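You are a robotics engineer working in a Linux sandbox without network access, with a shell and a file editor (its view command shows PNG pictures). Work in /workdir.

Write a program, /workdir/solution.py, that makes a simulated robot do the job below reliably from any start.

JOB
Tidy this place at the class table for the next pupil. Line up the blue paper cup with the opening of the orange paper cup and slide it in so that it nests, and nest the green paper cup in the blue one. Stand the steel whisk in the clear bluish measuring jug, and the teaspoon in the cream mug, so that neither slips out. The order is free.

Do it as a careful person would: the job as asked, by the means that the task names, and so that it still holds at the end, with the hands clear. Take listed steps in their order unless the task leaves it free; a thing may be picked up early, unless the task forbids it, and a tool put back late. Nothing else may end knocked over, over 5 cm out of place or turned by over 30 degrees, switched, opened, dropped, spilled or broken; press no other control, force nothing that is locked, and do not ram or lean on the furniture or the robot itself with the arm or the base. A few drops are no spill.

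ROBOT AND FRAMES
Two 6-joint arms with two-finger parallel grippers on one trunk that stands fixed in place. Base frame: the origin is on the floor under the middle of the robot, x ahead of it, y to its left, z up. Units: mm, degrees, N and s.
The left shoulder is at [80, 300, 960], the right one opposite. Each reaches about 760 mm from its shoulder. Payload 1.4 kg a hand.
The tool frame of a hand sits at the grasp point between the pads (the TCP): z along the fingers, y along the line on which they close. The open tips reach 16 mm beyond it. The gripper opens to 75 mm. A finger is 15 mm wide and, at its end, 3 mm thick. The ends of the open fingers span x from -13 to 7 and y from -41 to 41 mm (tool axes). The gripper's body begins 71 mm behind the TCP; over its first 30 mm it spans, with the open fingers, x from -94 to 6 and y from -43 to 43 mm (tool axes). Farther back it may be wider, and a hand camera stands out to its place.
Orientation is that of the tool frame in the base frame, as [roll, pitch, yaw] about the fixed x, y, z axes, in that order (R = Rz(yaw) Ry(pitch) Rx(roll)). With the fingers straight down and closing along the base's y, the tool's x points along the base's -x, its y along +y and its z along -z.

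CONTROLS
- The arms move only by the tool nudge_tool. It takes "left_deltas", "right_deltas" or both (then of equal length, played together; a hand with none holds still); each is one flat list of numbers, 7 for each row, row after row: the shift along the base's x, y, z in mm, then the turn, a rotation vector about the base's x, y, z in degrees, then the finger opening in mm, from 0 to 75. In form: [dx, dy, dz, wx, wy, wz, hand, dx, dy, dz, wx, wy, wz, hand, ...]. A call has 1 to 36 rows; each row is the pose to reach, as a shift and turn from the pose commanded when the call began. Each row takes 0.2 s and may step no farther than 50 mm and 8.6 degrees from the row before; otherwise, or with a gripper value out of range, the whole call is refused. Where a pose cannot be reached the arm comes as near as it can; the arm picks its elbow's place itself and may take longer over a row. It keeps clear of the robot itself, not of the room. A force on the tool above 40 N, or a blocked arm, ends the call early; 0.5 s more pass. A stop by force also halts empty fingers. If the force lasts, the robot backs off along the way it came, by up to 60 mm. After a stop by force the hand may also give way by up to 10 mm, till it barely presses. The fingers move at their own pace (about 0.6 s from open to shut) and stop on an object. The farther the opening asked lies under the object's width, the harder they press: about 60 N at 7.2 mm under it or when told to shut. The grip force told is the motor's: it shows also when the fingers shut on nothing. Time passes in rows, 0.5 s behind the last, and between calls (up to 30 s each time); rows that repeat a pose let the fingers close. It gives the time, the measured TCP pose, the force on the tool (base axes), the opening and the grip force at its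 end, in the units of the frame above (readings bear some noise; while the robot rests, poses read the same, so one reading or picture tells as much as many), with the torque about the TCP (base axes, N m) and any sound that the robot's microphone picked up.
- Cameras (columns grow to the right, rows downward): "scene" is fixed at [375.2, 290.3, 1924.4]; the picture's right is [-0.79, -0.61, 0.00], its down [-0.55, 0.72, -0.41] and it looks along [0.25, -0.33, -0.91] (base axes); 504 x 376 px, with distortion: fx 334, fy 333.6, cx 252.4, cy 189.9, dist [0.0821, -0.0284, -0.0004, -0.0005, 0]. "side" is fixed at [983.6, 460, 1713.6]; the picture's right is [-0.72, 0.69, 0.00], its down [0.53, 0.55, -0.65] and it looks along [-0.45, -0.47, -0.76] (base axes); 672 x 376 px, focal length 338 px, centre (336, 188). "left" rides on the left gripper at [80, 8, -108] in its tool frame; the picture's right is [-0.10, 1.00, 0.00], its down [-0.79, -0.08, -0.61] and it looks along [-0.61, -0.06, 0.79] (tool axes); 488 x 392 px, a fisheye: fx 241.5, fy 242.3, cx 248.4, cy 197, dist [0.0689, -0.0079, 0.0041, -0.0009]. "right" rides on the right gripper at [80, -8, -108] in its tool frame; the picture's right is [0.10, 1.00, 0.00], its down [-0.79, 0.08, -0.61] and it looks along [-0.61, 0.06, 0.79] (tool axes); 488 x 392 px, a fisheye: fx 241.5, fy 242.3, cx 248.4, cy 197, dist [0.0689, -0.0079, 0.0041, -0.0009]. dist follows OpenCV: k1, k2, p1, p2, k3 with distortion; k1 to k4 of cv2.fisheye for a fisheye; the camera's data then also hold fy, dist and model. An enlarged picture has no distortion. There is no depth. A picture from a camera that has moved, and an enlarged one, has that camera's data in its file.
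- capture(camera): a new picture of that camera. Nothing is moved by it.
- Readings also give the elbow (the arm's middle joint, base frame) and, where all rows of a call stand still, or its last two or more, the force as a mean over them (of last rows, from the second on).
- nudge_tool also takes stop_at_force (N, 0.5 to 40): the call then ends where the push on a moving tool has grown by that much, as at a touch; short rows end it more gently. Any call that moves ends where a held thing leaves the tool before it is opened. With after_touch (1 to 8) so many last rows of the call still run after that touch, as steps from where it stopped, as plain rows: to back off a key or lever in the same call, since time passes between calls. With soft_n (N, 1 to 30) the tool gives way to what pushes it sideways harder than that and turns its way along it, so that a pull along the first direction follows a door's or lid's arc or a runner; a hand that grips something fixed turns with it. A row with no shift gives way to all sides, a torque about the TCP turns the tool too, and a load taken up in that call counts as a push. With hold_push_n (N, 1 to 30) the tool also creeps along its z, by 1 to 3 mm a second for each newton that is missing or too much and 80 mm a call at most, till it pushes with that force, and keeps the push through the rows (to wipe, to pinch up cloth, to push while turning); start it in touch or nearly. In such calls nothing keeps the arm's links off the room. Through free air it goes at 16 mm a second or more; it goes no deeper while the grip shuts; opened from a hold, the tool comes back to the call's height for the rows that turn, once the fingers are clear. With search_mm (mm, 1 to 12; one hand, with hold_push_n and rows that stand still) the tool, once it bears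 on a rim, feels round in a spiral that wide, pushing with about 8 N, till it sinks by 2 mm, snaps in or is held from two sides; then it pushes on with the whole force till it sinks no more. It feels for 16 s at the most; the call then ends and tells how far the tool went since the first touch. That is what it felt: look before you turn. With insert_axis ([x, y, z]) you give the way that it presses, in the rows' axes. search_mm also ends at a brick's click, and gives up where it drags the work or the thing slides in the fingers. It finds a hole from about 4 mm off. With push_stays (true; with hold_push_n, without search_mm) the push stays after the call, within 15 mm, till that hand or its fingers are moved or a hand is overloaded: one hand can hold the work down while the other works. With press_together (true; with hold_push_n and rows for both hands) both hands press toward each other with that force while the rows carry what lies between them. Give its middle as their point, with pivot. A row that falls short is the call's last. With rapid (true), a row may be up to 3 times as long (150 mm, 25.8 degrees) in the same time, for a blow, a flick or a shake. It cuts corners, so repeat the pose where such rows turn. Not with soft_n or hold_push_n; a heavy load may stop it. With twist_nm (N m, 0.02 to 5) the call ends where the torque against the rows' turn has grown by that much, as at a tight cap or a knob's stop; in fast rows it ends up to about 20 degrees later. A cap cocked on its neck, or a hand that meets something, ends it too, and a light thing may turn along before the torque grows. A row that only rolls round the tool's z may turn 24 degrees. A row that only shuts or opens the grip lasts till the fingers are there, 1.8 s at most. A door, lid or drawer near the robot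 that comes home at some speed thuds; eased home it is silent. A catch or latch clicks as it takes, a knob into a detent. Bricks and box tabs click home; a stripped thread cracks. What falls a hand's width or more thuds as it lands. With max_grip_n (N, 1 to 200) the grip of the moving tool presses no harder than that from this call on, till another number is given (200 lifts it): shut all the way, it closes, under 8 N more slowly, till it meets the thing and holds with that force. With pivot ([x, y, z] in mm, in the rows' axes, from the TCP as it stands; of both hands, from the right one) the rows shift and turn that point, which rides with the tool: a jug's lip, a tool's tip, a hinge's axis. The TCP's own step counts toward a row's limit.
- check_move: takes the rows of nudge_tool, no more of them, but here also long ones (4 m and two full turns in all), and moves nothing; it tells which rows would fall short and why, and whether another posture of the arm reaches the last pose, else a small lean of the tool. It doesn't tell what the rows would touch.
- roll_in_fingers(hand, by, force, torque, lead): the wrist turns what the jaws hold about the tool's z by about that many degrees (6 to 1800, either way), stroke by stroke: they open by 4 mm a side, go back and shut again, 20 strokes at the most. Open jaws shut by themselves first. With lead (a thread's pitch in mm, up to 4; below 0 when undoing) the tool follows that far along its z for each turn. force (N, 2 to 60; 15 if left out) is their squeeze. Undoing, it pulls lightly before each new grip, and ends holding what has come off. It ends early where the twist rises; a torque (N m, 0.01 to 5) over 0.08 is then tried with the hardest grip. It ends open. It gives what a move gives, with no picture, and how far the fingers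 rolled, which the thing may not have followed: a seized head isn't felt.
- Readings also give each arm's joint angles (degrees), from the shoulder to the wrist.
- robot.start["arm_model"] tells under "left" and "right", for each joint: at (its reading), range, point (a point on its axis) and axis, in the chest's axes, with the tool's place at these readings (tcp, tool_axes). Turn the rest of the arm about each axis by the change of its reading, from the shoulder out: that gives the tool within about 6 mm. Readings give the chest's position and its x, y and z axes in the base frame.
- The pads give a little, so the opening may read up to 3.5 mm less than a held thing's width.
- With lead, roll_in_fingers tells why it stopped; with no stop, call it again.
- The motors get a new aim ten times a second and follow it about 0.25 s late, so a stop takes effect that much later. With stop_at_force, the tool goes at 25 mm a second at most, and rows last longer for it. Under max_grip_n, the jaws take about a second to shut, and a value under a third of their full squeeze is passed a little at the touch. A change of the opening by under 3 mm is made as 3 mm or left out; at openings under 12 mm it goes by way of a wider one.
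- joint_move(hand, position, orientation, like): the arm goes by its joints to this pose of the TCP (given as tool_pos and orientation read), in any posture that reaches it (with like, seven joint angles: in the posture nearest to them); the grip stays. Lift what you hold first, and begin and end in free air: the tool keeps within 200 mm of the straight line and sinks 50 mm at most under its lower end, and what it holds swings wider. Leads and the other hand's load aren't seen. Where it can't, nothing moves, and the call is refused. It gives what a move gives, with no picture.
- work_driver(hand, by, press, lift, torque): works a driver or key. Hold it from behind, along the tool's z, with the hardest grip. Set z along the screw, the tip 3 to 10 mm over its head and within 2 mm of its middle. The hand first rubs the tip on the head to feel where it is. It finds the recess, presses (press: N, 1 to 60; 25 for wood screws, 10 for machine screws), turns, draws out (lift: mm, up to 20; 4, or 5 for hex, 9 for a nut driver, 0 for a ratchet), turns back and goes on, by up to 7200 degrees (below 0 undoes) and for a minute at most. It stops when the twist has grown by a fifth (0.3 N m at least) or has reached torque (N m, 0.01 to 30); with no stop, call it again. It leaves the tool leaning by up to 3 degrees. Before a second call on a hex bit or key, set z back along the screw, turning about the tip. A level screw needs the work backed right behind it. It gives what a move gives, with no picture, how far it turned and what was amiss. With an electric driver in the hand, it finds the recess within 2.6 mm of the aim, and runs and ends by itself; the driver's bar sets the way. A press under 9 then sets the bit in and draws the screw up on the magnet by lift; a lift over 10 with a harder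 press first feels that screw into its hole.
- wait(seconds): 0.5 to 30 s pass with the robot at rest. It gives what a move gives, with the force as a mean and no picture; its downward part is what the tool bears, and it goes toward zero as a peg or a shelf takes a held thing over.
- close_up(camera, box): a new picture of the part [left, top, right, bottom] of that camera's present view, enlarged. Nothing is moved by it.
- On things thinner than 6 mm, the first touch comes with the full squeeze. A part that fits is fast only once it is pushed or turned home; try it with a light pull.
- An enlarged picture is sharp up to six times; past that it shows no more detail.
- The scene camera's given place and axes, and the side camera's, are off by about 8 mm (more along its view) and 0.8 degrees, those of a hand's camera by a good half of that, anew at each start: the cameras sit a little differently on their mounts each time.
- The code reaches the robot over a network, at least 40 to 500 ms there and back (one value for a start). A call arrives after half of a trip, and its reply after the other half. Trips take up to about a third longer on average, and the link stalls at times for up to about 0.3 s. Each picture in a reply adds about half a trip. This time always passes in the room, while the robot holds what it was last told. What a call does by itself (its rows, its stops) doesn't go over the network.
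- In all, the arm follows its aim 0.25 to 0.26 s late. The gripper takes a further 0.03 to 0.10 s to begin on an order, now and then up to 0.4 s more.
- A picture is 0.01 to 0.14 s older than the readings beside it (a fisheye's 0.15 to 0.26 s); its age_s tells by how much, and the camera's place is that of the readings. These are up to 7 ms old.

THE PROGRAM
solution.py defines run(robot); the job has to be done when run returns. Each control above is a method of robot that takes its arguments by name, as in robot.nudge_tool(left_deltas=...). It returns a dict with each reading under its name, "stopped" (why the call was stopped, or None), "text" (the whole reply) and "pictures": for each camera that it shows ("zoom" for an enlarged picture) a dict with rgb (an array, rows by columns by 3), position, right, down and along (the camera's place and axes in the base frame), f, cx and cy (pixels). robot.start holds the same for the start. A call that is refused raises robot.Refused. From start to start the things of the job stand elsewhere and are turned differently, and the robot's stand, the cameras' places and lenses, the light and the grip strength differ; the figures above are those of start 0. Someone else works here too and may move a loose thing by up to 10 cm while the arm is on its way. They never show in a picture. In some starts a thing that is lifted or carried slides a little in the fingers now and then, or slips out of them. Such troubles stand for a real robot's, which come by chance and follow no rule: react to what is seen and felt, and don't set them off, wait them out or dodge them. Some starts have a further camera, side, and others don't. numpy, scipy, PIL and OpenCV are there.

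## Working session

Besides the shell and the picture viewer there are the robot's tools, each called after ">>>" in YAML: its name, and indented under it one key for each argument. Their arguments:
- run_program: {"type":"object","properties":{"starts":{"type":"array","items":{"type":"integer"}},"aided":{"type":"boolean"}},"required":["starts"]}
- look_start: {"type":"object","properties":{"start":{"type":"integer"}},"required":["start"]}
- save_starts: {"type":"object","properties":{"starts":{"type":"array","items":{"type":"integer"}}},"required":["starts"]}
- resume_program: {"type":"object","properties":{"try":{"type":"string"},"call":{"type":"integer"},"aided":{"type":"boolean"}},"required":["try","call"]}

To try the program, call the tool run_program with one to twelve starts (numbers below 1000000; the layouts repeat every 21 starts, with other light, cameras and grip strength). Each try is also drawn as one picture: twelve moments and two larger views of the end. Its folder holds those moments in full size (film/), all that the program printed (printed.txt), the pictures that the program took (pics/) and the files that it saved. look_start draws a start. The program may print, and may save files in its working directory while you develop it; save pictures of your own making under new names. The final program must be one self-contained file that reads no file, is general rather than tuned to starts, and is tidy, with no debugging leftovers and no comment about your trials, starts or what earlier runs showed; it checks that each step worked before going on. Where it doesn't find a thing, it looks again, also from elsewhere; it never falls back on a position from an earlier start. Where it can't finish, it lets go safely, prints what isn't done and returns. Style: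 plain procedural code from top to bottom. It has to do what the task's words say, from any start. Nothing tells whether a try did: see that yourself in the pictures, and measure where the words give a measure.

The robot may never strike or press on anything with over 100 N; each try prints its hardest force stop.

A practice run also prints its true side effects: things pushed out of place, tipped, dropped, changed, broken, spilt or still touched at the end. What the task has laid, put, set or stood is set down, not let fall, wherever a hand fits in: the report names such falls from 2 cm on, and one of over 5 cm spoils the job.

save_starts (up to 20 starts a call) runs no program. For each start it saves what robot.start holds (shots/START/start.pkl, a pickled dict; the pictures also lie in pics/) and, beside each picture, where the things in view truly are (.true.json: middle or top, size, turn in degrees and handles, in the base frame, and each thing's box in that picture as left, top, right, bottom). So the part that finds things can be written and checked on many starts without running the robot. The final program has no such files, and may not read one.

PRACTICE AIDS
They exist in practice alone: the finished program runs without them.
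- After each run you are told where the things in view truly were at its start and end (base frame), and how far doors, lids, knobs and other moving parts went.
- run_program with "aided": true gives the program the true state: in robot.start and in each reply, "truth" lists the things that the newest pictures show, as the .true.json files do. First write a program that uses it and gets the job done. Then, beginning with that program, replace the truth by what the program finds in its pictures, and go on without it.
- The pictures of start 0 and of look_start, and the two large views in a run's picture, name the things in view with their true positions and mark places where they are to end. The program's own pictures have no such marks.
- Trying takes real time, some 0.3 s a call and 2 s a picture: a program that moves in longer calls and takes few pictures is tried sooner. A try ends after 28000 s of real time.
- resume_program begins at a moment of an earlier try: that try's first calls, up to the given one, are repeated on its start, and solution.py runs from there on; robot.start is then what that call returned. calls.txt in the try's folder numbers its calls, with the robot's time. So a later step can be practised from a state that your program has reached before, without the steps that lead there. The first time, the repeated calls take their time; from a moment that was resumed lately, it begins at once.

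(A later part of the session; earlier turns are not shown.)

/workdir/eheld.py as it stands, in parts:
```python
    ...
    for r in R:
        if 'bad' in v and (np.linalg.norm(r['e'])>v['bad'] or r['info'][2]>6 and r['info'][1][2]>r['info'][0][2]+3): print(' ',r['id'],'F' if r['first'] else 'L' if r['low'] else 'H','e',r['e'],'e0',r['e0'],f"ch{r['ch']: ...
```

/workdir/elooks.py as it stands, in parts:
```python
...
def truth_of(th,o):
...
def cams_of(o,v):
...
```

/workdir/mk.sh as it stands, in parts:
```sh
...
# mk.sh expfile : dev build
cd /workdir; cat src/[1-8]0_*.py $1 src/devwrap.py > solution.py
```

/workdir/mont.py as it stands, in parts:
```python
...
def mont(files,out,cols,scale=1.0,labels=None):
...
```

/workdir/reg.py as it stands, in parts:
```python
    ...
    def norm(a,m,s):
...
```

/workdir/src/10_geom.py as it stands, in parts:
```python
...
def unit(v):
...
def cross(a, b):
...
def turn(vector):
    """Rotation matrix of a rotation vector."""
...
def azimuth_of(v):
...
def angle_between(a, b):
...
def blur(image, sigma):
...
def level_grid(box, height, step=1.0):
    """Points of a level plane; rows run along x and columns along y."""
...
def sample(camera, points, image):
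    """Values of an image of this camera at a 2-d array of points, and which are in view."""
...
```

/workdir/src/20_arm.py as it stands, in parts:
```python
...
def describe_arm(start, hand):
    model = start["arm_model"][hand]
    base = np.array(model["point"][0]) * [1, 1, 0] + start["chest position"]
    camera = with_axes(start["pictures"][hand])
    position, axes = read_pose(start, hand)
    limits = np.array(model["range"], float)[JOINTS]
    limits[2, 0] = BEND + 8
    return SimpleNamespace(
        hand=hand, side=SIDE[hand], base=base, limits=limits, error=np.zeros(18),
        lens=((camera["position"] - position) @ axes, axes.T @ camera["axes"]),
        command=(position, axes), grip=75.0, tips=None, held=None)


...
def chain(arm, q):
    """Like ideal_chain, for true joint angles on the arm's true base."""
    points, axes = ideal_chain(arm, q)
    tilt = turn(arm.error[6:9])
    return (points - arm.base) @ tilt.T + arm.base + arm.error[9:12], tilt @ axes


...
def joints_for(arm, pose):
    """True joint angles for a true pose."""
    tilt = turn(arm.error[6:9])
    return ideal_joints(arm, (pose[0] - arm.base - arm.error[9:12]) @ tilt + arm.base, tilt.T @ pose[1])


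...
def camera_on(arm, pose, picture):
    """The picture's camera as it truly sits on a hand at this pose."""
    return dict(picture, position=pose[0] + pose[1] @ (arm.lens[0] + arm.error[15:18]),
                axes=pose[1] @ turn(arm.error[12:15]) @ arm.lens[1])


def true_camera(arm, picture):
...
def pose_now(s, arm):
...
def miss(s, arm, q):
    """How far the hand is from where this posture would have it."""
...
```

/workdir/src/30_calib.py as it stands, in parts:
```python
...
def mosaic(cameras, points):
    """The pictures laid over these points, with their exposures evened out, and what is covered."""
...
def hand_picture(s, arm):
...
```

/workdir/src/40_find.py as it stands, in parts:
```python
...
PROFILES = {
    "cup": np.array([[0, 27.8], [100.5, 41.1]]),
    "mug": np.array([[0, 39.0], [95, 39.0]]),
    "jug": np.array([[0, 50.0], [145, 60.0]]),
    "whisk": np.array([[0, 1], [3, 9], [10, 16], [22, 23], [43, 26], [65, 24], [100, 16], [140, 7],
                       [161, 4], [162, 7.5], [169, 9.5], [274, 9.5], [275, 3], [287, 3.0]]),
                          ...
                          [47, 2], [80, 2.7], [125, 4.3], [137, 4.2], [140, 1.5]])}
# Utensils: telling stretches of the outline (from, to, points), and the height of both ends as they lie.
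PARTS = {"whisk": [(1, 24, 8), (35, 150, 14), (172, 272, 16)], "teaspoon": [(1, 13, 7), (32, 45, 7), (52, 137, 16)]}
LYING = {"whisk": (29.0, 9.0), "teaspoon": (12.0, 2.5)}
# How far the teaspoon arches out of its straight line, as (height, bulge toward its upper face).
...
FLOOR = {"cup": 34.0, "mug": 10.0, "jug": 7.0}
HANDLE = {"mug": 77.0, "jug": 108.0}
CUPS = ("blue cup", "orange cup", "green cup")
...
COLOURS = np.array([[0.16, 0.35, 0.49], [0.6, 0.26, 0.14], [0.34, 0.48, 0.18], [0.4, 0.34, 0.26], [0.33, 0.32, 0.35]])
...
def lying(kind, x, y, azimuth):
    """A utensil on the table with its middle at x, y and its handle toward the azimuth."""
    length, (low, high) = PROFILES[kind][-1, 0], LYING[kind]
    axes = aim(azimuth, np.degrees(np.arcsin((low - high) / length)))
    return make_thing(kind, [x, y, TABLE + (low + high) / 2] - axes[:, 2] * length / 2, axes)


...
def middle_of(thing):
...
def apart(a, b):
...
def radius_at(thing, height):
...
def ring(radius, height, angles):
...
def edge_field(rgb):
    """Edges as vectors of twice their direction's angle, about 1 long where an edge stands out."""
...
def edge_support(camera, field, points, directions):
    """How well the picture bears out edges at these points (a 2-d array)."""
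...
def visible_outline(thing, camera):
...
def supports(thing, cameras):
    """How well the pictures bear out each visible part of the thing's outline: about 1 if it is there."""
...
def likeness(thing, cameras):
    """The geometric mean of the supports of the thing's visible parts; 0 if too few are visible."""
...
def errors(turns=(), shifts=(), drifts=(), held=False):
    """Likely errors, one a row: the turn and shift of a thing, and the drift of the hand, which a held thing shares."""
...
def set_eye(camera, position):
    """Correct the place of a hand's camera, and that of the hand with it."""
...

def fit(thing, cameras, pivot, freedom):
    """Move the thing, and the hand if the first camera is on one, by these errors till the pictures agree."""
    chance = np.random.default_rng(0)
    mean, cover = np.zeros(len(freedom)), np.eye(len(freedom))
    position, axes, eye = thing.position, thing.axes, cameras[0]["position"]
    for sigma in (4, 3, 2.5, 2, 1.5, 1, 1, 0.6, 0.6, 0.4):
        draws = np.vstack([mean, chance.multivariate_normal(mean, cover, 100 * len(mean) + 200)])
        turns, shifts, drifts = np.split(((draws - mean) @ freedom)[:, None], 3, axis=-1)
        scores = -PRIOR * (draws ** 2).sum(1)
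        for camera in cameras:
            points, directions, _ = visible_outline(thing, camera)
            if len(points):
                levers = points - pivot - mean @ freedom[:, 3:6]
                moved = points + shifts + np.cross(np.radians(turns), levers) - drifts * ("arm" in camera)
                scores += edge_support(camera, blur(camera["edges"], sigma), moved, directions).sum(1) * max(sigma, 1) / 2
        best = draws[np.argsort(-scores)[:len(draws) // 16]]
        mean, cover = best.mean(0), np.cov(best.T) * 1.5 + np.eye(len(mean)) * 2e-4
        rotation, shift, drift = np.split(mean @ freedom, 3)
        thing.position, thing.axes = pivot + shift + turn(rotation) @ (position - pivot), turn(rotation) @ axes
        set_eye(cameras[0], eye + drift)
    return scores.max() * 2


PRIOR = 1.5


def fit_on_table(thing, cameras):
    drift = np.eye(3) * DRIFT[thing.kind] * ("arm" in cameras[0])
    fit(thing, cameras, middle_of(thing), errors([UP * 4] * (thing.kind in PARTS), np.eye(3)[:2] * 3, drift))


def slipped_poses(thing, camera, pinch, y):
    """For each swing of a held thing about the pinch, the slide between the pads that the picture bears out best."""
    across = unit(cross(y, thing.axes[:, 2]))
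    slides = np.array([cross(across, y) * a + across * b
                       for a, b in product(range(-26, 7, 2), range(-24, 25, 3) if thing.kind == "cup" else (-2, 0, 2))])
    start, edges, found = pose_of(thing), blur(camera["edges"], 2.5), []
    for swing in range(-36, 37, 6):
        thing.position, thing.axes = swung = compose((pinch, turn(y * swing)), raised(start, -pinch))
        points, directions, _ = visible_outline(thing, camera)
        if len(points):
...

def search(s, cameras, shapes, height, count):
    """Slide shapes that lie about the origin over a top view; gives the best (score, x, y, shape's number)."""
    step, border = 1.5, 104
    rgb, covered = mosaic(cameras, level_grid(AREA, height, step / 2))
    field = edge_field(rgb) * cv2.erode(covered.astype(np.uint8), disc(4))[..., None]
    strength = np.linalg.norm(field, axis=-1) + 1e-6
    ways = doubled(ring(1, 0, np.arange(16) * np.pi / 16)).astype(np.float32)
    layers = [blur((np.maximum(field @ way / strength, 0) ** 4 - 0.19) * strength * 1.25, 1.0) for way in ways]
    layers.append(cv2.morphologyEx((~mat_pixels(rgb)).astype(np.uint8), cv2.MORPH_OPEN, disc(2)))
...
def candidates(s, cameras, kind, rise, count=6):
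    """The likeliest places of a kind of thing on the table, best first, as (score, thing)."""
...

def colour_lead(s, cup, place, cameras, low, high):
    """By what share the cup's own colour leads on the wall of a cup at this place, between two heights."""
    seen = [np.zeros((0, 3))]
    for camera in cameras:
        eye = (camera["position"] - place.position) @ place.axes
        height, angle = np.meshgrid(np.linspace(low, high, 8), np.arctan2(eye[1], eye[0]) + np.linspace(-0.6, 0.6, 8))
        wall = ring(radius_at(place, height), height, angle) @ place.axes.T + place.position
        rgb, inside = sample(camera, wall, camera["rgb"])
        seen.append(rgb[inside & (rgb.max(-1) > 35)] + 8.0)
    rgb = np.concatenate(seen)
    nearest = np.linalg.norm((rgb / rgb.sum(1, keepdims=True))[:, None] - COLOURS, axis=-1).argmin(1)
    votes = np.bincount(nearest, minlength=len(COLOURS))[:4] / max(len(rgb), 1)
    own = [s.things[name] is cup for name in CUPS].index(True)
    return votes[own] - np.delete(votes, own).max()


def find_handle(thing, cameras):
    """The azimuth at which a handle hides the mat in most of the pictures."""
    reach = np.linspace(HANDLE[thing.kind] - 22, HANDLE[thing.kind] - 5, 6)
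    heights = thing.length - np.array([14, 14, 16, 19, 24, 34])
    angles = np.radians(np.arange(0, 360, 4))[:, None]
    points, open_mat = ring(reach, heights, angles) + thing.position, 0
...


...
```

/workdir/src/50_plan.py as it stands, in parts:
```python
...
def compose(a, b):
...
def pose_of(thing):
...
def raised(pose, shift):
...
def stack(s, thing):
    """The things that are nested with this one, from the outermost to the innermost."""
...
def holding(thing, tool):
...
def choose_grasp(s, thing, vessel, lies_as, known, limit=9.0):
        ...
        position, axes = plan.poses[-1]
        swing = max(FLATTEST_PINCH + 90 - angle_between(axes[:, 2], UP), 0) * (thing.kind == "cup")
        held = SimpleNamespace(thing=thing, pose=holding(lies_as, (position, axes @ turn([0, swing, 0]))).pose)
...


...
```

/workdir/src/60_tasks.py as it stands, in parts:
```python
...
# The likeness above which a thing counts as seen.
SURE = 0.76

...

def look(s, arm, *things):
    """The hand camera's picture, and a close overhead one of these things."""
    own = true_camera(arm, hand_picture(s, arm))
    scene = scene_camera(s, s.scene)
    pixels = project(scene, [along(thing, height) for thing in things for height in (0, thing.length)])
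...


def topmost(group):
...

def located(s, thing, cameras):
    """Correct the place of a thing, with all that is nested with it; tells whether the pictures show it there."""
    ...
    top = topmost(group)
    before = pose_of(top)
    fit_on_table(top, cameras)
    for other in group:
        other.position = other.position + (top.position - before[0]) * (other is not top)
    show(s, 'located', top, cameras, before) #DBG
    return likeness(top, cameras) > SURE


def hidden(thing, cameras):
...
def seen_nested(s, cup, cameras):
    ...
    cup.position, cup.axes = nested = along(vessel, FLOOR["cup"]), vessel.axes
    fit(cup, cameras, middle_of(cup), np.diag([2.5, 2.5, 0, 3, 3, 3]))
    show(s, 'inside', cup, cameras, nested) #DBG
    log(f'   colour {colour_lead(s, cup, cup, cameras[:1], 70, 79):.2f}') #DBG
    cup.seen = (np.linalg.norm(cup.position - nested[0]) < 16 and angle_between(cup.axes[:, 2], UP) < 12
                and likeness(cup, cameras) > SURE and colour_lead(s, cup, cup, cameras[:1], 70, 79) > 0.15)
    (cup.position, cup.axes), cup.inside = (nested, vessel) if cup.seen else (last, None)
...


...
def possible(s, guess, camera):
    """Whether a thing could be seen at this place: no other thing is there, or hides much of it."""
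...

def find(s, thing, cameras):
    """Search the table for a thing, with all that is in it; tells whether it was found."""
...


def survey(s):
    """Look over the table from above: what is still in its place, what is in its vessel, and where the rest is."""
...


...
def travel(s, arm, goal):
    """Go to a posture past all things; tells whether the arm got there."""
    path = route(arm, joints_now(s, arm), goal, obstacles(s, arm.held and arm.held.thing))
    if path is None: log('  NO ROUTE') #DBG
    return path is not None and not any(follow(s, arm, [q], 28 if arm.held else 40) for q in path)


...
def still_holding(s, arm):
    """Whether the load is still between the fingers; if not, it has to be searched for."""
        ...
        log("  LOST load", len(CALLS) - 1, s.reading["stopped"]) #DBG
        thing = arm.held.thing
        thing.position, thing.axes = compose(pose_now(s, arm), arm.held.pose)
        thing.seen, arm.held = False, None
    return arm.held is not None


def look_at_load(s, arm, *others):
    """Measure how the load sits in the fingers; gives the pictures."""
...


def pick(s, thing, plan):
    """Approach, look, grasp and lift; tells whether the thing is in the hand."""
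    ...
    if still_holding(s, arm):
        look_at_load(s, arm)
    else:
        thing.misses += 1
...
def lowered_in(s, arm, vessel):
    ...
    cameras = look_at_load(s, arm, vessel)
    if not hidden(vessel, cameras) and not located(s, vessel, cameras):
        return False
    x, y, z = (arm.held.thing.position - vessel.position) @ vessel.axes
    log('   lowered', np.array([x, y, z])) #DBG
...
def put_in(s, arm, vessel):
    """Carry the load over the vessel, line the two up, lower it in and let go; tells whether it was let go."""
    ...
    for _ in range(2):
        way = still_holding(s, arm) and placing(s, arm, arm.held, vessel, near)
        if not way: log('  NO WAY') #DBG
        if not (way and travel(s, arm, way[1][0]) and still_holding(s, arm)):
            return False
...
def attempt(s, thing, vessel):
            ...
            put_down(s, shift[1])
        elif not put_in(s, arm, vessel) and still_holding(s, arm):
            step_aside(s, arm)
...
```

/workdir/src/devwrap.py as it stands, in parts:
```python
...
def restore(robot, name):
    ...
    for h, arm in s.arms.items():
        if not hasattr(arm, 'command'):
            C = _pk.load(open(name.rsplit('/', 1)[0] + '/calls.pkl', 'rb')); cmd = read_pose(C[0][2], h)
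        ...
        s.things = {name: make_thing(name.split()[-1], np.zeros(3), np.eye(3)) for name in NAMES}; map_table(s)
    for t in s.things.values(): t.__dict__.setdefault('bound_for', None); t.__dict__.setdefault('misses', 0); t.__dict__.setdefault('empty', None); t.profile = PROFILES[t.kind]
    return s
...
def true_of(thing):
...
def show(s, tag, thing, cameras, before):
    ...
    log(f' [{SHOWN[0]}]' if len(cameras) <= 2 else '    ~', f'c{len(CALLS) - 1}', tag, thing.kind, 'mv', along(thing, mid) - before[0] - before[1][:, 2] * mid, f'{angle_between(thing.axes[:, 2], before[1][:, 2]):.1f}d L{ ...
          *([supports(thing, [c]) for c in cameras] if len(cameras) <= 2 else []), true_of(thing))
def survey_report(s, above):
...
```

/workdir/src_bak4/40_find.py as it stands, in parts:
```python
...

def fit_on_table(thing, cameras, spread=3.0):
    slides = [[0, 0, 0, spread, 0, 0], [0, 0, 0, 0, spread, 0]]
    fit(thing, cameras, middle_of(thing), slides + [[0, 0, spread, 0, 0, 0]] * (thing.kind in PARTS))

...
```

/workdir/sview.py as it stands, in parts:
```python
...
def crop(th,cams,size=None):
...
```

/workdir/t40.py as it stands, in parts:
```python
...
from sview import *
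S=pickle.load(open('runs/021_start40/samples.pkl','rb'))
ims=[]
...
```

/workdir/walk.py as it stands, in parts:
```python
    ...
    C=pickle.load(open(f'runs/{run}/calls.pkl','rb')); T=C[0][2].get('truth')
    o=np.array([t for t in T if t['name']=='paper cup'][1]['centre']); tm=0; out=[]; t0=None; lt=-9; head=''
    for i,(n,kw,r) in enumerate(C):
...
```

```bash
cd /workdir && export OMP_NUM_THREADS=1; python3 - <<'E'
p='src/40_find.py'; t=open(p).read()
old=t[t.index('def fit(thing'):t.index('def search(')]
new='''def fit(thing, cameras, pivot, freedom):
    """Move the thing, and the hand if the first camera is on one, by these errors till the pictures agree.

    Gives the score that was reached: about the number of outline points that lie on edges.
    """
    chance = np.random.default_rng(0)
    mean, cover = np.zeros(len(freedom)), np.eye(len(freedom))
    position, axes, eye = thing.position, thing.axes, cameras[0]["position"]
    for sigma in (4, 3, 2.5, 2, 1.5, 1, 1, 0.6, 0.6, 0.4):
        draws = np.vstack([mean, chance.multivariate_normal(mean, cover, 100 * len(mean) + 200)])
        turns, shifts, drifts = np.split(((draws - mean) @ freedom)[:, None], 3, axis=-1)
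        scores = -3 * (draws ** 2).sum(1)
        for camera in cameras:
            points, directions, _ = visible_outline(thing, camera)
            if len(points):
                levers = points - pivot - mean @ freedom[:, 3:6]
                moved = points + shifts + np.cross(np.radians(turns), levers) - drifts * ("arm" in camera)
                scores += edge_support(camera, blur(camera["edges"], sigma), moved, directions).sum(1) * max(sigma, 1)
        best = draws[np.argsort(-scores)[:len(draws) // 16]]
        mean, cover = best.mean(0), np.cov(best.T) * 1.5 + np.eye(len(mean)) * 2e-4
        rotation, shift, drift = np.split(mean @ freedom, 3)
        thing.position, thing.axes = pivot + shift + turn(rotation) @ (position - pivot), turn(rotation) @ axes
        set_eye(cameras[0], eye + drift)
    return scores.max()


def fit_on_table(thing, cameras):
    drifts = np.eye(3) * V.get(thing.kind, 2.5) if "arm" in cameras[0] else ()
    fit(thing, cameras, middle_of(thing), errors([UP * 4] * (thing.kind in PARTS), np.eye(3)[:2] * V.get('sp', 3), drifts))


def slipped_poses(thing, camera, pinch, y):
    """For each swing of a held thing about the pinch, the slide between the pads that the picture bears out best."""
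    across = unit(cross(y, thing.axes[:, 2]))
    slides = np.array([cross(across, y) * a + across * b
                       for a, b in product(range(-26, 7, 2), range(-24, 25, 3) if thing.kind == "cup" else (-2, 0, 2))])
    start, edges, found = pose_of(thing), blur(camera["edges"], 2.5), []
    for swing in range(-36, 37, 6):
        thing.position, thing.axes = swung = compose((pinch, turn(y * swing)), raised(start, -pinch))
        points, directions, _ = visible_outline(thing, camera)
        if len(points):
            found.append(raised(swung, slides[edge_support(camera, edges, points + slides[:, None], directions).sum(1).argmax()]))
    thing.position, thing.axes = start
    return found


def fit_in_hand(thing, cameras, tool, play):
    """Fit a held thing that sits askew by about play; a slip is believed only where it shows clearly."""
    (x, y, z), pinch = tool[1].T, tool[0] + tool[1][:, 2] * 12
    freedom = errors([y * 4, x * play, z * play], [x * 2, y * play, z * play], np.eye(3) * 2, held=True)
    eye, fits = cameras[0]["position"], []
    for start in [pose_of(thing)] + slipped_poses(thing, cameras[0], pinch, y):
        thing.position, thing.axes = start
        set_eye(cameras[0], eye)
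        score, alike = fit(thing, cameras, pinch, freedom), likeness(thing, cameras)
        if not fits or score > fits[0][0] + 20 and alike > max(fits[0][1] + 0.2, 0.9):
            fits.append((score, alike, pose_of(thing), cameras[0]["position"]))
        if fits[0][1] > 1.1:
            break
    _, _, (thing.position, thing.axes), eye = max(fits, key=first_of)
    set_eye(cameras[0], eye)
    return len(fits) #DBG


V = {}

'''
t=t.replace(old,new); open(p,'w').write(t)
p='eheld.py'; t=open(p).read()
t=t.replace(" or r['info'][2]>6 and r['info'][1][2]>r['info'][0][2]+3"," or r['n']>1").replace(",r['info'])",")")
open(p,'w').write(t)
E
cat > etable.py <<'E'
import elooks; from elooks import *
def go(kind,v):
    elooks.V.clear(); elooks.V.update(v); rows=[]
    for f in sorted(glob.glob('v/looks/*.pkl')):
        L=pickle.load(open(f,'rb'))
        for i,o in enumerate(L):
            if not(o['tag']=='located' and o['name'].endswith(kind)) or o['start'] is None or L[i-1]['call']==o['call']: continue
            things,cams=cams_of(o,v); th=things[o['name']]
            if any(t.position[2]>935 and t is not th and t.kind=='cup' and not t.inside for t in things.values()) and '021_start40' in f: continue
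            if apart(th.position,o['start'][0])<12: th.position,th.axes=o['start']
            fit_on_table(th,cams); e,_=truth_of(th,o)
            rows.append((f"{o['run']}:{o['call']}",likeness(th,cams),cams[0]['arm'].drift,e,supports(th,cams[:1]),supports(th,cams[1:])))
    return rows
for spec in sys.argv[2:]:
    v=eval(f'dict({spec})'); R=go(sys.argv[1],v); D=np.array([r[2] for r in R])
    print(spec,len(R),'L',np.round(np.percentile([r[1] for r in R],[0,5,20,50]),2).tolist(),'drift mean',D.mean(0),'sd',D.std(0),'max',abs(D).max(0),flush=True)
    for r in R:
        if r[1]<v.get('bad',0): print('  ',r[0],f'{r[1]:.2f}',*r[2:])
E
(python3 eheld.py teaspoon "bad=12,p2=.6" > v/e1.txt; python3 eheld.py whisk "bad=14,p2=.6" >> v/e1.txt;  python3 eheld.py cup "bad=4,p1=2,p2=1"  >> v/e1.txt) & (python3 etable.py cup "bad=1" "cup=0.01" > v/e2.txt;  python3 etable.py teaspoon "bad=.9" "teaspoon=0.01" "teaspoon=1.5" >> v/e2.txt; python3 etable.py whisk "bad=.9" "whisk=0.01" >> v/e2.txt); wait; cat v/e1.txt v/e2.txt | sed -E 's/ +/ /g; s/\[ /[/g; s/ \]/]/g'
```

```text
bad=12,p2=.6 first 30 [4.3 5.9 20.7] hover 15 [4.8 7.1 14.6]
bad=14,p2=.6 first 16 [4.5 9.5 15.4] hover 13 [4. 5.1 13.4] low 13 [5. 5.8 8.1]
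bad=4,p1=2,p2=1 first 38 [1.3 2.2 3.7] hover 59 [1.5 2.5 4.4] low 22 [1.6 2. 3.] tilt [0.5 1.2 2.2]
bad=1 91 L [0.51, 1.09, 1.19, 1.29] drift mean [0.1 0.2 -0.6] sd [0.9 1.3 1.7] max [2.9 3.1 4.1]
 021_start12:82 0.74 [0.6 0.7 0.] [-2.3 1.4 0.8] [0.9 0.7 0.4 -0.1 0.6 1.2 1.4 0.6] [1.3 1.2 1.5]
 021_start12:139 0.75 [-0.1 -0. -0.6] [-2.6 1.1 0.8] [1. 0.8 0.2 0.5 0.9 0.9] [1.5 1.5]
 021_start12:331 0.51 [1.6 1.7 0.6] [-2.6 4.7 0.8] [1.2 0.4 -0.2 -0. 0.6 0.8] [1.1 1.5]
cup=0.01 91 L [0.47, 0.58, 0.98, 1.19] drift mean [-0. -0. -0.] sd [0. 0. 0.] max [0. 0. 0.]
bad=.9 62 L [0.93, 0.95, 1.0, 1.09] drift mean [0.3 0.2 -0.5] sd [0.8 1.1 0.7] max [2. 4.4 1.9]
teaspoon=0.01 62 L [0.76, 0.9, 0.98, 1.1] drift mean [0. -0. 0.] sd [0. 0. 0.] max [0. 0. 0.]
teaspoon=1.5 62 L [0.87, 0.94, 1.0, 1.09] drift mean [0.2 0.1 -0.2] sd [0.5 0.6 0.4] max [1.6 2.2 1.]
bad=.9 46 L [0.56, 0.63, 0.97, 1.05] drift mean [-0.4 0.2 0.2] sd [0.9 1.1 0.6] max [3.4 2.5 1.5]
 017_start5:301 0.85 [1.7 1.4 -0.6] [1.3 0.3 7.] [1.2 1.2 1.4 1.1 0.6] [0.7 1.4 1.1 1.2 0.1]
 017_start5:397 0.56 [-3.4 1.5 0.9] [260. -403.5 104.] [0.7 0.4 0.5 0.8 -0.1 1.4] [1.2 0.1 0.8 0.8 1.3 0.7 -0.1 1.5]
 017_start5:585 0.56 [0.1 0.8 -0.3] [260.3 -403.6 104.] [0.7 0.4 0.7 0.7 -0.1 1.2] [0.9 0.2 0.8 0.9 1.2 0.6 -0. 1.5]
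 017_start5:599 0.57 [-1.4 1.4 0.7] [260.3 -403.7 104.] [0.8 0.4 0.5 0.8 -0.1 1.4] [0.9 0.2 0.8 0.9 1.2 0.8 0.1 1.5]
 020_start12:252 0.81 [-0.7 -1.1 0.4] [-0.6 7.9 7.] [0.8 0.7 1.4 1. 0.8 0.6] [1.4 1.2 1.3 1.1 -0.6]
 021_start12:236 0.84 [-0.1 -1.2 -0.3] [-3. 9.2 7.] [0.8 0.7 1.4 1.1 0.8 0.6] [1.4 1.3 1.3 1.1 -0.2]
whisk=0.01 46 L [0.48, 0.62, 0.9, 1.03] drift mean [-0. -0. 0.] sd [0. 0. 0.] max [0. 0. 0.]Traceback (most recent call last):
  File "/workdir/eheld.py", line 29, in <module>
    if 'bad' in v and (np.linalg.norm(r['e'])>v['bad'] or r['n']>1): print(' ',r['id'],'F' if r['first'] else 'L' if r['low'] else 'H','e',r['e'],'e0',r['e0'],f"ch{r['ch']:.0f} L{r['L']:.2f} n{r['n']} w{r['w']}")
                                                          ^^^^^^^^
TypeError: '>' not supported between instances of 'NoneType' and 'int'
Traceback (most recent call last):
  File "/workdir/eheld.py", line 29, in <module>
    if 'bad' in v and (np.linalg.norm(r['e'])>v['bad'] or r['n']>1): print(' ',r['id'],'F' if r['first'] else 'L' if r['low'] else 'H','e',r['e'],'e0',r['e0'],f"ch{r['ch']:.0f} L{r['L']:.2f} n{r['n']} w{r['w']}")
                                                          ^^^^^^^^
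TypeError: '>' not supported between instances of 'NoneType' and 'int'
Traceback (most recent call last):
  File "/workdir/eheld.py", line 29, in <module>
    if 'bad' in v and (np.linalg.norm(r['e'])>v['bad'] or r['n']>1): print(' ',r['id'],'F' if r['first'] else 'L' if r['low'] else 'H','e',r['e'],'e0',r['e0'],f"ch{r['ch']:.0f} L{r['L']:.2f} n{r['n']} w{r['w']}")
                                                          ^^^^^^^^
TypeError: '>' not supported between instances of 'NoneType' and 'int'
```

```bash
cd /workdir && for r in runs/0{17,20,21}_*; do echo -n "$r: closes $(grep -c closed $r/log.txt) "; grep -B3 'LOST' $r/log.txt | grep -E 'LOST|held|closed' | sed -E 's/.*(c[0-9]+) held.? ([a-z]+).*/\1 \2/; s/.* w ([0-9.]+) .*closed/w\1/; s/ +LOST load/LOST/; s/ None//' | tr '\n' ' '; echo; done; ls runs/020_start12; cat runs/020_start12/printed.txt | tail -5
```

```text
runs/017_start1: closes 5 w6.1 LOST 161 stopped in row 7 (right hand): the held thing left the tool; the commanded pose is now the measured one 
runs/017_start5: closes 11 
runs/020_start12: closes 12 w5.9 c185 teaspoon LOST 186 stopped in row 4 (left hand): the held thing left the tool; the commanded pose is now the measured one w6.3 c209 teaspoon LOST 210 stopped in row 4 (left hand): the held thing left the tool; the commanded pose is now the measured one w19.6 c293 whisk LOST 294 stopped in row 5 (right hand): the held thing left the tool; the commanded pose is now the measured one w6.3 c366 teaspoon LOST 367 stopped in row 7 (left hand): the held thing left the tool; the commanded pose is now the measured one 
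runs/020_start19: closes 9 
runs/020_start2: closes 4 
runs/020_start4: closes 5 
runs/020_start8: closes 5 
runs/020_start9: closes 4 
runs/021_start12: closes 7 
runs/021_start16: closes 5 
runs/021_start23: closes 2 
runs/021_start24: closes 5 
runs/021_start36: closes 4 
runs/021_start40: closes 7 
calls.pkl
calls.txt
film
film.png
log.txt
look01_located.jpg
look02_located.jpg
look03_held.jpg
look04_held.jpg
look05_located.jpg
look06_held.jpg
look07_located.jpg
look08_inside.jpg
look09_located.jpg
look10_located.jpg
look11_held.jpg
look12_held.jpg
look13_located.jpg
look14_held.jpg
look15_located.jpg
look16_inside.jpg
look17_located.jpg
look18_located.jpg
look19_held.jpg
look20_located.jpg
look21_located.jpg
look22_held.jpg
look23_located.jpg
look24_located.jpg
look25_held.jpg
look26_located.jpg
look27_located.jpg
look28_held.jpg
look29_located.jpg
look30_located.jpg
look31_held.jpg
look32_located.jpg
look33_located.jpg
look34_held.jpg
look35_located.jpg
look36_located.jpg
look37_held.jpg
look38_held.jpg
look39_located.jpg
look40_held.jpg
look41_located.jpg
look42_inside.jpg
look43_located.jpg
look44_located.jpg
look45_held.jpg
look46_located.jpg
look47_located.jpg
look48_held.jpg
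look49_located.jpg
look50_located.jpg
look51_held.jpg
look52_held.jpg
look53_located.jpg
look54_heldX.jpg
look55_located.jpg
look56_inside.jpg
pics
printed.txt
samples.pkl
solution.py
state2.pkl
Not done: the teaspoon is not seen in the mug.
```

```bash
cd /workdir && export OMP_NUM_THREADS=1; python3 - <<'E'
def sub(p,*pairs):
    t=open(p).read()
    for a,b in pairs:
        assert t.count(a)==1,(p,a,t.count(a)); t=t.replace(a,b)
    open(p,'w').write(t)
sub('src/20_arm.py',
 ("limits=limits, error=np.zeros(18),","limits=limits, error=np.zeros(18), drift=np.zeros(3),"),
 ('''"""Like ideal_chain, for true joint angles on the arm's true base."""''','''"""Like ideal_chain, for true joint angles on the arm's true base; the drift is the error last seen nearby."""'''),
 ("+ arm.base + arm.error[9:12], tilt @ axes","+ arm.base + arm.error[9:12] + arm.drift, tilt @ axes"),
 ("(pose[0] - arm.base - arm.error[9:12]) @ tilt","(pose[0] - arm.base - arm.error[9:12] - arm.drift) @ tilt"),
 ("return dict(picture, position=pose[0] + pose[1] @ (arm.lens[0]","return dict(picture, arm=arm, position=pose[0] + pose[1] @ (arm.lens[0]"))
sub('src/40_find.py',
 ("V.get(thing.kind, 2.5) if","(1.8 if thing.kind in PARTS else 2.5) if"),("V.get('sp', 3)","3"),("    return len(fits) #DBG\n\n\nV = {}\n","    return len(fits) #DBG\n\nV = {} #DBG\n"))
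sub('src/60_tasks.py',
 ('''def look(s, arm, *things):
    """The hand camera's picture, and a close overhead one of these things."""
    own = true_camera(arm, hand_picture(s, arm))
''','''def place_load(s, arm):
    """Note where the held thing is, as the hand stands now."""
    if arm.held:
        arm.held.thing.position, arm.held.thing.axes = compose(pose_now(s, arm), arm.held.pose)


def look(s, arm, *things):
    """The hand camera's picture, and a close overhead one of these things."""
    own = true_camera(arm, hand_picture(s, arm))
    place_load(s, arm)
'''),
 ('''def located(s, thing, cameras):''','''def located(s, thing, cameras, sure=SURE):'''),
 ('''    before = pose_of(top)
    fit_on_table(top, cameras)
    for other in group:
        other.position = other.position + (top.position - before[0]) * (other is not top)
    show(s, 'located', top, cameras, before) #DBG
    return likeness(top, cameras) > SURE
''','''    before, eye = pose_of(top), cameras[0]["position"]
    fit_on_table(top, cameras)
    show(s, 'located', top, cameras, before) #DBG
    if likeness(top, cameras) < sure:
        top.position, top.axes = before
        set_eye(cameras[0], eye)
        return False
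    for other in group:
        other.position = other.position + (top.position - before[0]) * (other is not top)
    return True
'''),
 ("fit(cup, cameras, middle_of(cup), np.diag([2.5, 2.5, 0, 3, 3, 3]))","fit(cup, cameras, middle_of(cup), errors(np.eye(3)[:2] * 3, np.eye(3) * 4))"),
 ("cameras[:1], 70, 79):.2f}","cameras[:1], 69, 78):.2f}"),("cameras[:1], 70, 79) > 0.15","cameras[:1], 69, 78) > 0.15"),
 ('''    """Go to a posture past all things; tells whether the arm got there."""
''','''    """Go to a posture past all things; tells whether the arm got there."""
    if miss(s, arm, goal) > 120:
        arm.drift = np.zeros(3)
'''),
 ('''        thing = arm.held.thing
        thing.position, thing.axes = compose(pose_now(s, arm), arm.held.pose)
        thing.seen, arm.held = False, None
    return arm.held is not None
''','''        place_load(s, arm)
        arm.held.thing.seen, arm.held = False, None
    return arm.held is not None


def sits_well(s, arm):
    """Whether the load is still held as it was taken: a teaspoon can roll onto its flat faces."""
    return still_holding(s, arm) and (arm.held.thing.kind != "teaspoon" or s.reading[arm.hand + "_grip_width"] > 3.5)
'''),
 ("        look_at_load(s, arm)\n","        look_at_load(s, arm, play=2)\n"),
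 ("way = still_holding(s, arm) and placing","way = sits_well(s, arm) and placing"),
 ("travel(s, arm, way[1][0]) and still_holding(s, arm)):","travel(s, arm, way[1][0]) and sits_well(s, arm)):"),
 ("elif not put_in(s, arm, vessel) and still_holding(s, arm):","elif not put_in(s, arm, vessel) and sits_well(s, arm):"),
 ('''    if not hidden(vessel, cameras) and not located(s, vessel, cameras):
        return False
''','''    if not hidden(vessel, cameras) and not located(s, vessel, cameras, 0.6):
        return False
    place_load(s, arm)
'''))
t=open('src/60_tasks.py').read()
old=t[t.index('def look_at_load'):t.index('def pick(')]
new='''def look_at_load(s, arm, *others, play=1.0):
    """Measure how the load sits in the fingers; gives the pictures."""
    thing = arm.held.thing
    cameras = look(s, arm, thing, *others)
    expected = pose_of(thing) #DBG
    slips = fit_in_hand(thing, cameras, pose_now(s, arm), play * (0.7 if thing.kind in PARTS else 1))
    show(s, 'held' + 'X' * (slips > 1), thing, cameras, expected) #DBG
    arm.held = holding(thing, pose_now(s, arm))
    return cameras


'''
open('src/60_tasks.py','w').write(t.replace(old,new))
sub('src/60_tasks.py',("    slips = fit_in_hand(","    fit_in_hand("),("'held' + 'X' * (slips > 1)","'held' + 'X' * (V['n'] > 1)"))
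sub('src/40_find.py',("    return len(fits) #DBG\n","    V['n'] = len(fits) #DBG\n"))
sub('src/devwrap.py',("        if not hasattr(arm, 'command'):","        arm.__dict__.setdefault('drift', np.zeros(3))\n        if not hasattr(arm, 'command'):"),
  ("t.profile = PROFILES[t.kind]","t.profile = PROFILES[t.kind]; t.length = t.profile[-1, 0]"),
  ("if len(cameras) <= 2 else []), true_of(thing))","if len(cameras) <= 2 else []), true_of(thing), *(['D', cameras[0]['arm'].drift] if 'arm' in cameras[0] else []))"))
E
sed -i 's/n=fit_in_hand(\(.*\)); d=/fit_in_hand(\1); n=elooks.V.get("n",1); d=/' eheld.py; grep -n "true_camera\|camera_on" src/[1-9]0*.py | cut -c1-150
```

```text
src/20_arm.py:111:def camera_on(arm, pose, picture):
src/20_arm.py:117:def true_camera(arm, picture):
src/20_arm.py:120:    return camera_on(arm, pose_at(arm, q), picture)
src/30_calib.py:142:    camera = true_camera(arm, picture)
src/30_calib.py:168:    for u, v in project(camera_on(arm, (np.zeros(3), np.eye(3)), pictures[0]), FINGERTIPS).astype(int):
src/30_calib.py:183:    return patch_misfit(true_camera(view.arm, view.picture), view.pixels, points, view.weights)
src/30_calib.py:195:                camera = camera_on(arm, (np.zeros(3), np.eye(3)), s.first[arm.hand])
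src/60_tasks.py:24:    own = true_camera(arm, hand_picture(s, arm))
src/60_tasks.py:99:    pictures = cameras + [true_camera(arm, picture) for arm, picture in s.glimpses]
```

```bash
cd /workdir && export OMP_NUM_THREADS=1; cat > esurvey.py <<'E'
from elooks import *
import re
out={}
for f in sys.argv[1:]:
    S=pickle.load(open(f'runs/{f}/samples.pkl','rb')); cache={}
    for c,tag,n,cams,tr in S:
        if len(cams)==2 or tag!='located' or not n.endswith('cup'): continue
        things=cams[0]['things']
        for t in things.values(): t.profile=PROFILES[t.kind]; t.length=t.profile[-1,0]
        if c not in cache: cache={c:[edge_field(x['rgb']) for x in cams]}
        cams=[dict(x,edges=e) for x,e in zip(cams,cache[c])]; th=things[n]; fit_on_table(th,cams)
        e=[float(v) for v in tr[2:tr.index(']')].split()] if tr else [99,0,0]
        true=np.hypot(*e[:2])<20 and abs(e[2])<8 and int(re.search(r' t(\d+)',tr)[1])<10
        out.setdefault((true,len(cams)==1),[]).append((round(likeness(th,cams),2),f[2:]+':'+str(c)))
for k,v in out.items(): v.sort(reverse=not k[0]); print('true' if k[0] else 'false','hand' if k[1] else 'above',len(v),'median',v[len(v)//2][0],[(float(a),b) for a,b in v[:6]])
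E
python3 esurvey.py 017_start1 017_start5 020_start12 020_start19 020_start2 020_start4 021_start12 > v/e1.txt & python3 esurvey.py 020_start8 020_start9 021_start23 021_start24 021_start36 021_start40 021_start16 > v/e2.txt; wait; cat v/e1.txt v/e2.txt
```

```text
true above 142 median 1.42 [(0.25, '7_start1:207'), (1.24, '0_start19:56'), (1.24, '0_start19:99'), (1.25, '0_start19:205'), (1.25, '0_start2:102'), (1.26, '7_start1:172')]
false above 7 median 1.42 [(1.44, '0_start2:151'), (1.43, '0_start2:255'), (1.42, '0_start2:208'), (1.42, '0_start2:199'), (0.66, '0_start4:271'), (0.66, '0_start12:195')]
true above 125 median 1.4 [(1.14, '1_start24:56'), (1.15, '0_start8:56'), (1.19, '1_start36:227'), (1.22, '1_start36:288'), (1.22, '1_start36:58'), (1.22, '1_start40:58')]
false above 32 median 0.49 [(1.2, '1_start36:257'), (1.0, '1_start36:257'), (0.81, '1_start40:381'), (0.71, '1_start40:519'), (0.71, '1_start40:478'), (0.71, '1_start40:396')]
false hand 70 median 0.51 [(0.78, '1_start40:509'), (0.78, '1_start40:496'), (0.77, '1_start40:427'), (0.76, '1_start40:468'), (0.74, '1_start40:482'), (0.71, '1_start40:400')]
```

```bash
cd /workdir && export OMP_NUM_THREADS=1; cat > sub.py <<'E'
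def sub(p,*pairs):
    t=open(p).read()
    for a,b in pairs:
        assert t.count(a)==1,(p,a,t.count(a)); t=t.replace(a,b)
    open(p,'w').write(t)
def between(p,a,b,new):
    t=open(p).read(); i=t.index(a); j=t.index(b,i); open(p,'w').write(t[:i]+new+t[j:])
E
python3 - <<'E'
from sub import *
sub('src/40_find.py',
 ('''# Utensils: telling stretches of the outline (from, to, points), and the height of both ends as they lie.
''','''# Utensils: telling stretches of the outline (from, to, points).
'''),
 ('LYING = {"whisk": (29.0, 9.0), "teaspoon": (12.0, 2.5)}','# The height of both ends of a thing that lies on the table.\nLYING = {"whisk": (29.0, 9.0), "teaspoon": (12.0, 2.5), "cup": (27.6, 40.8)}'),
 ('"""A utensil on the table with its middle at x, y and its handle toward the azimuth."""','"""A thing lying on the table with its middle at x, y and its upper end toward the azimuth."""'),
 ('''def fit_on_table(thing, cameras):
    drifts''','''def fit_on_table(thing, cameras, spread=3.0):
    turns = [UP * (spread + 1)] if thing.axes[2, 2] < 0.5 else ()
    drifts'''),
 ("errors([UP * 4] * (thing.kind in PARTS), np.eye(3)[:2] * 3, drifts)","errors(turns, np.eye(3)[:2] * spread, drifts)"))
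between('src/40_find.py','def colour_lead(','def find_handle','''def nearest_colours(rgb):
    rgb = rgb + 8.0
    return np.linalg.norm((rgb / rgb.sum(-1, keepdims=True))[..., None, :] - COLOURS, axis=-1).argmin(-1)


def colour_of(s, cup):
    return [s.things[name] is cup for name in CUPS].index(True)


def colour_lead(s, cup, place, cameras, low, high):
    """By what share the cup's own colour leads on the wall of a cup at this place, between two heights."""
    seen = [np.zeros((0, 3))]
    for camera in cameras:
        eye = (camera["position"] - place.position) @ place.axes
        height, angle = np.meshgrid(np.linspace(low, high, 8), np.arctan2(eye[1], eye[0]) + np.linspace(-0.6, 0.6, 8))
        wall = ring(radius_at(place, height), height, angle) @ place.axes.T + place.position
        rgb, inside = sample(camera, wall, camera["rgb"])
        seen.append(rgb[inside & (rgb.max(-1) > 35)])
    colours = nearest_colours(np.concatenate(seen))
    votes = np.bincount(colours, minlength=len(COLOURS))[:4] / max(len(colours), 1)
    return votes[colour_of(s, cup)] - np.delete(votes, colour_of(s, cup)).max()


def fallen(s, cup, cameras):
    """The likeliest pose of a cup that lies on its side, at the largest patch of its colour."""
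    step = 2
    rgb, covered = mosaic(cameras, level_grid(AREA, TABLE + np.mean(LYING["cup"]), step))
    own = (nearest_colours(rgb) == colour_of(s, cup)) * covered * (rgb.max(-1) > 35) * s.table.top[::step, ::step]
    column, row = cv2.minMaxLoc(blur(own.astype(np.float32), 12))[3]
    guesses = [lying("cup", AREA[0] + row * step, AREA[2] + column * step, azimuth) for azimuth in range(0, 360, 12)]
    for guess in guesses:
        fit_on_table(guess, cameras, 6)
    return max(guesses, key=lambda guess: likeness(guess, cameras))


''')
between('src/60_tasks.py','def find(','def survey(','''def guesses(s, group, cameras, pictures):
    """The likeliest poses of a group's topmost thing; a single cup may also have fallen over."""
    top, options = topmost(group), []
    for score, guess in candidates(s, cameras, top.kind, FLOOR["cup"] * (len(group) - 1) * (top.kind == "cup")):
        if possible(s, guess, cameras[0]):
            score += colour_lead(s, top, guess, pictures, 25, 72) if top.kind == "cup" else 0
            options.append((score + 0.3 * (apart(guess.position, top.position) < 130), guess))
    yield from [guess for _, guess in sorted(options, key=first_of, reverse=True)[:3]]
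    if top.kind == "cup" and len(group) == 1 and "arm" not in cameras[0]:
        yield fallen(s, top, cameras)


def find(s, thing, cameras):
    """Search the table for a thing, with all that is in it; tells whether it was found."""
    group = stack(s, thing)
    top, last = topmost(group), [pose_of(member) for member in group]
    start, pictures = top.position, cameras + [true_camera(arm, picture) for arm, picture in s.glimpses]
    for guess in guesses(s, group, cameras, pictures):
        for member, (position, _) in zip(group, last):
            member.position, member.seen = position + guess.position - start, True
        top.axes = guess.axes
        if located(s, thing, cameras):
            if thing.kind in HANDLE:
                thing.handle = find_handle(thing, pictures)
            thing.bound_for = None
            return True
        for member, pose in zip(group, last):
            (member.position, member.axes), member.seen = pose, False
    return False


''')
sub('src/60_tasks.py',("SURE = 0.76",'SURE = {"cup": 0.88, "mug": 0.8, "jug": 0.8, "whisk": 0.76, "teaspoon": 0.76}'),
 ("def located(s, thing, cameras, sure=SURE):","def located(s, thing, cameras, leeway=0.0):"),
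 ("if likeness(top, cameras) < sure:","if likeness(top, cameras) < SURE[top.kind] - leeway:"),
 ("located(s, vessel, cameras, 0.6)","located(s, vessel, cameras, 0.25)"),
 ("likeness(cup, cameras) > SURE and",'likeness(cup, cameras) > SURE["cup"] and'))
sub('src/50_plan.py',("90 - angle_between(axes[:, 2], UP), 0)","90 - angle_between(axes[:, 2], lies_as.axes[:, 2]), 0)"))
E
cat > tfall.py <<'E'
from elooks import *
from sview import crop
from mont import mont
import time
S=pickle.load(open('runs/021_start40/samples.pkl','rb')); s=pickle.load(open('runs/021_start40/state2.pkl','rb')); C=pickle.load(open('runs/021_start40/calls.pkl','rb'))
done=set(); ims=[]
for c,tag,n,cams,tr in S:
    if len(cams)<3 or c<380 or c in done or len(done)>1: continue
    done.add(c); s.things=cams[0]['things']
    for t in s.things.values(): t.profile=PROFILES[t.kind]; t.length=t.profile[-1,0]; t.seen=t.seen and t.kind!='cup'
    cams=[dict(x,edges=edge_field(x['rgb'])) for x in cams]
    print(c,[(t['centre'],t['yaw'],t['tilt']) for t in next(r['truth'] for _,_,r in C[c::-1] if len(r.get('truth') or [])>7) if t['name']=='paper cup'])
    for name in CUPS:
        t0=time.time(); g=fallen(s,s.things[name],cams); print(name,middle_of(g),round(azimuth_of(g.axes[:,2])),f'{likeness(g,cams):.2f} {time.time()-t0:.0f}s'); ims.append(crop(g,cams))
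mont(ims,'v/a.jpg',3)
E
python3 tfall.py
```

```text
381 [([544.0, 398.0, 983.0], 135.0, 3), ([545.0, 399.0, 950.0], 142.0, 3), ([545.0, 399.0, 1044.0], -46.0, 9)]
blue cup [546.9 426.6 885.2] 36 0.65 6s
orange cup [771.2 307.6 885.2] 146 0.19 6s
green cup [572.8 444.8 885.2] 46 0.55 6s
396 [([501.0, 222.0, 888.0], 131.0, 85), ([525.0, 245.0, 885.0], 132.0, 84), ([458.0, 181.0, 890.0], -48.0, 88)]
blue cup [496.6 238.7 885.2] 51 0.70 7s
orange cup [763.7 323.  885.2] 123 0.28 6s
green cup [442.8 179.4 885.2] 34 0.96 7s
```

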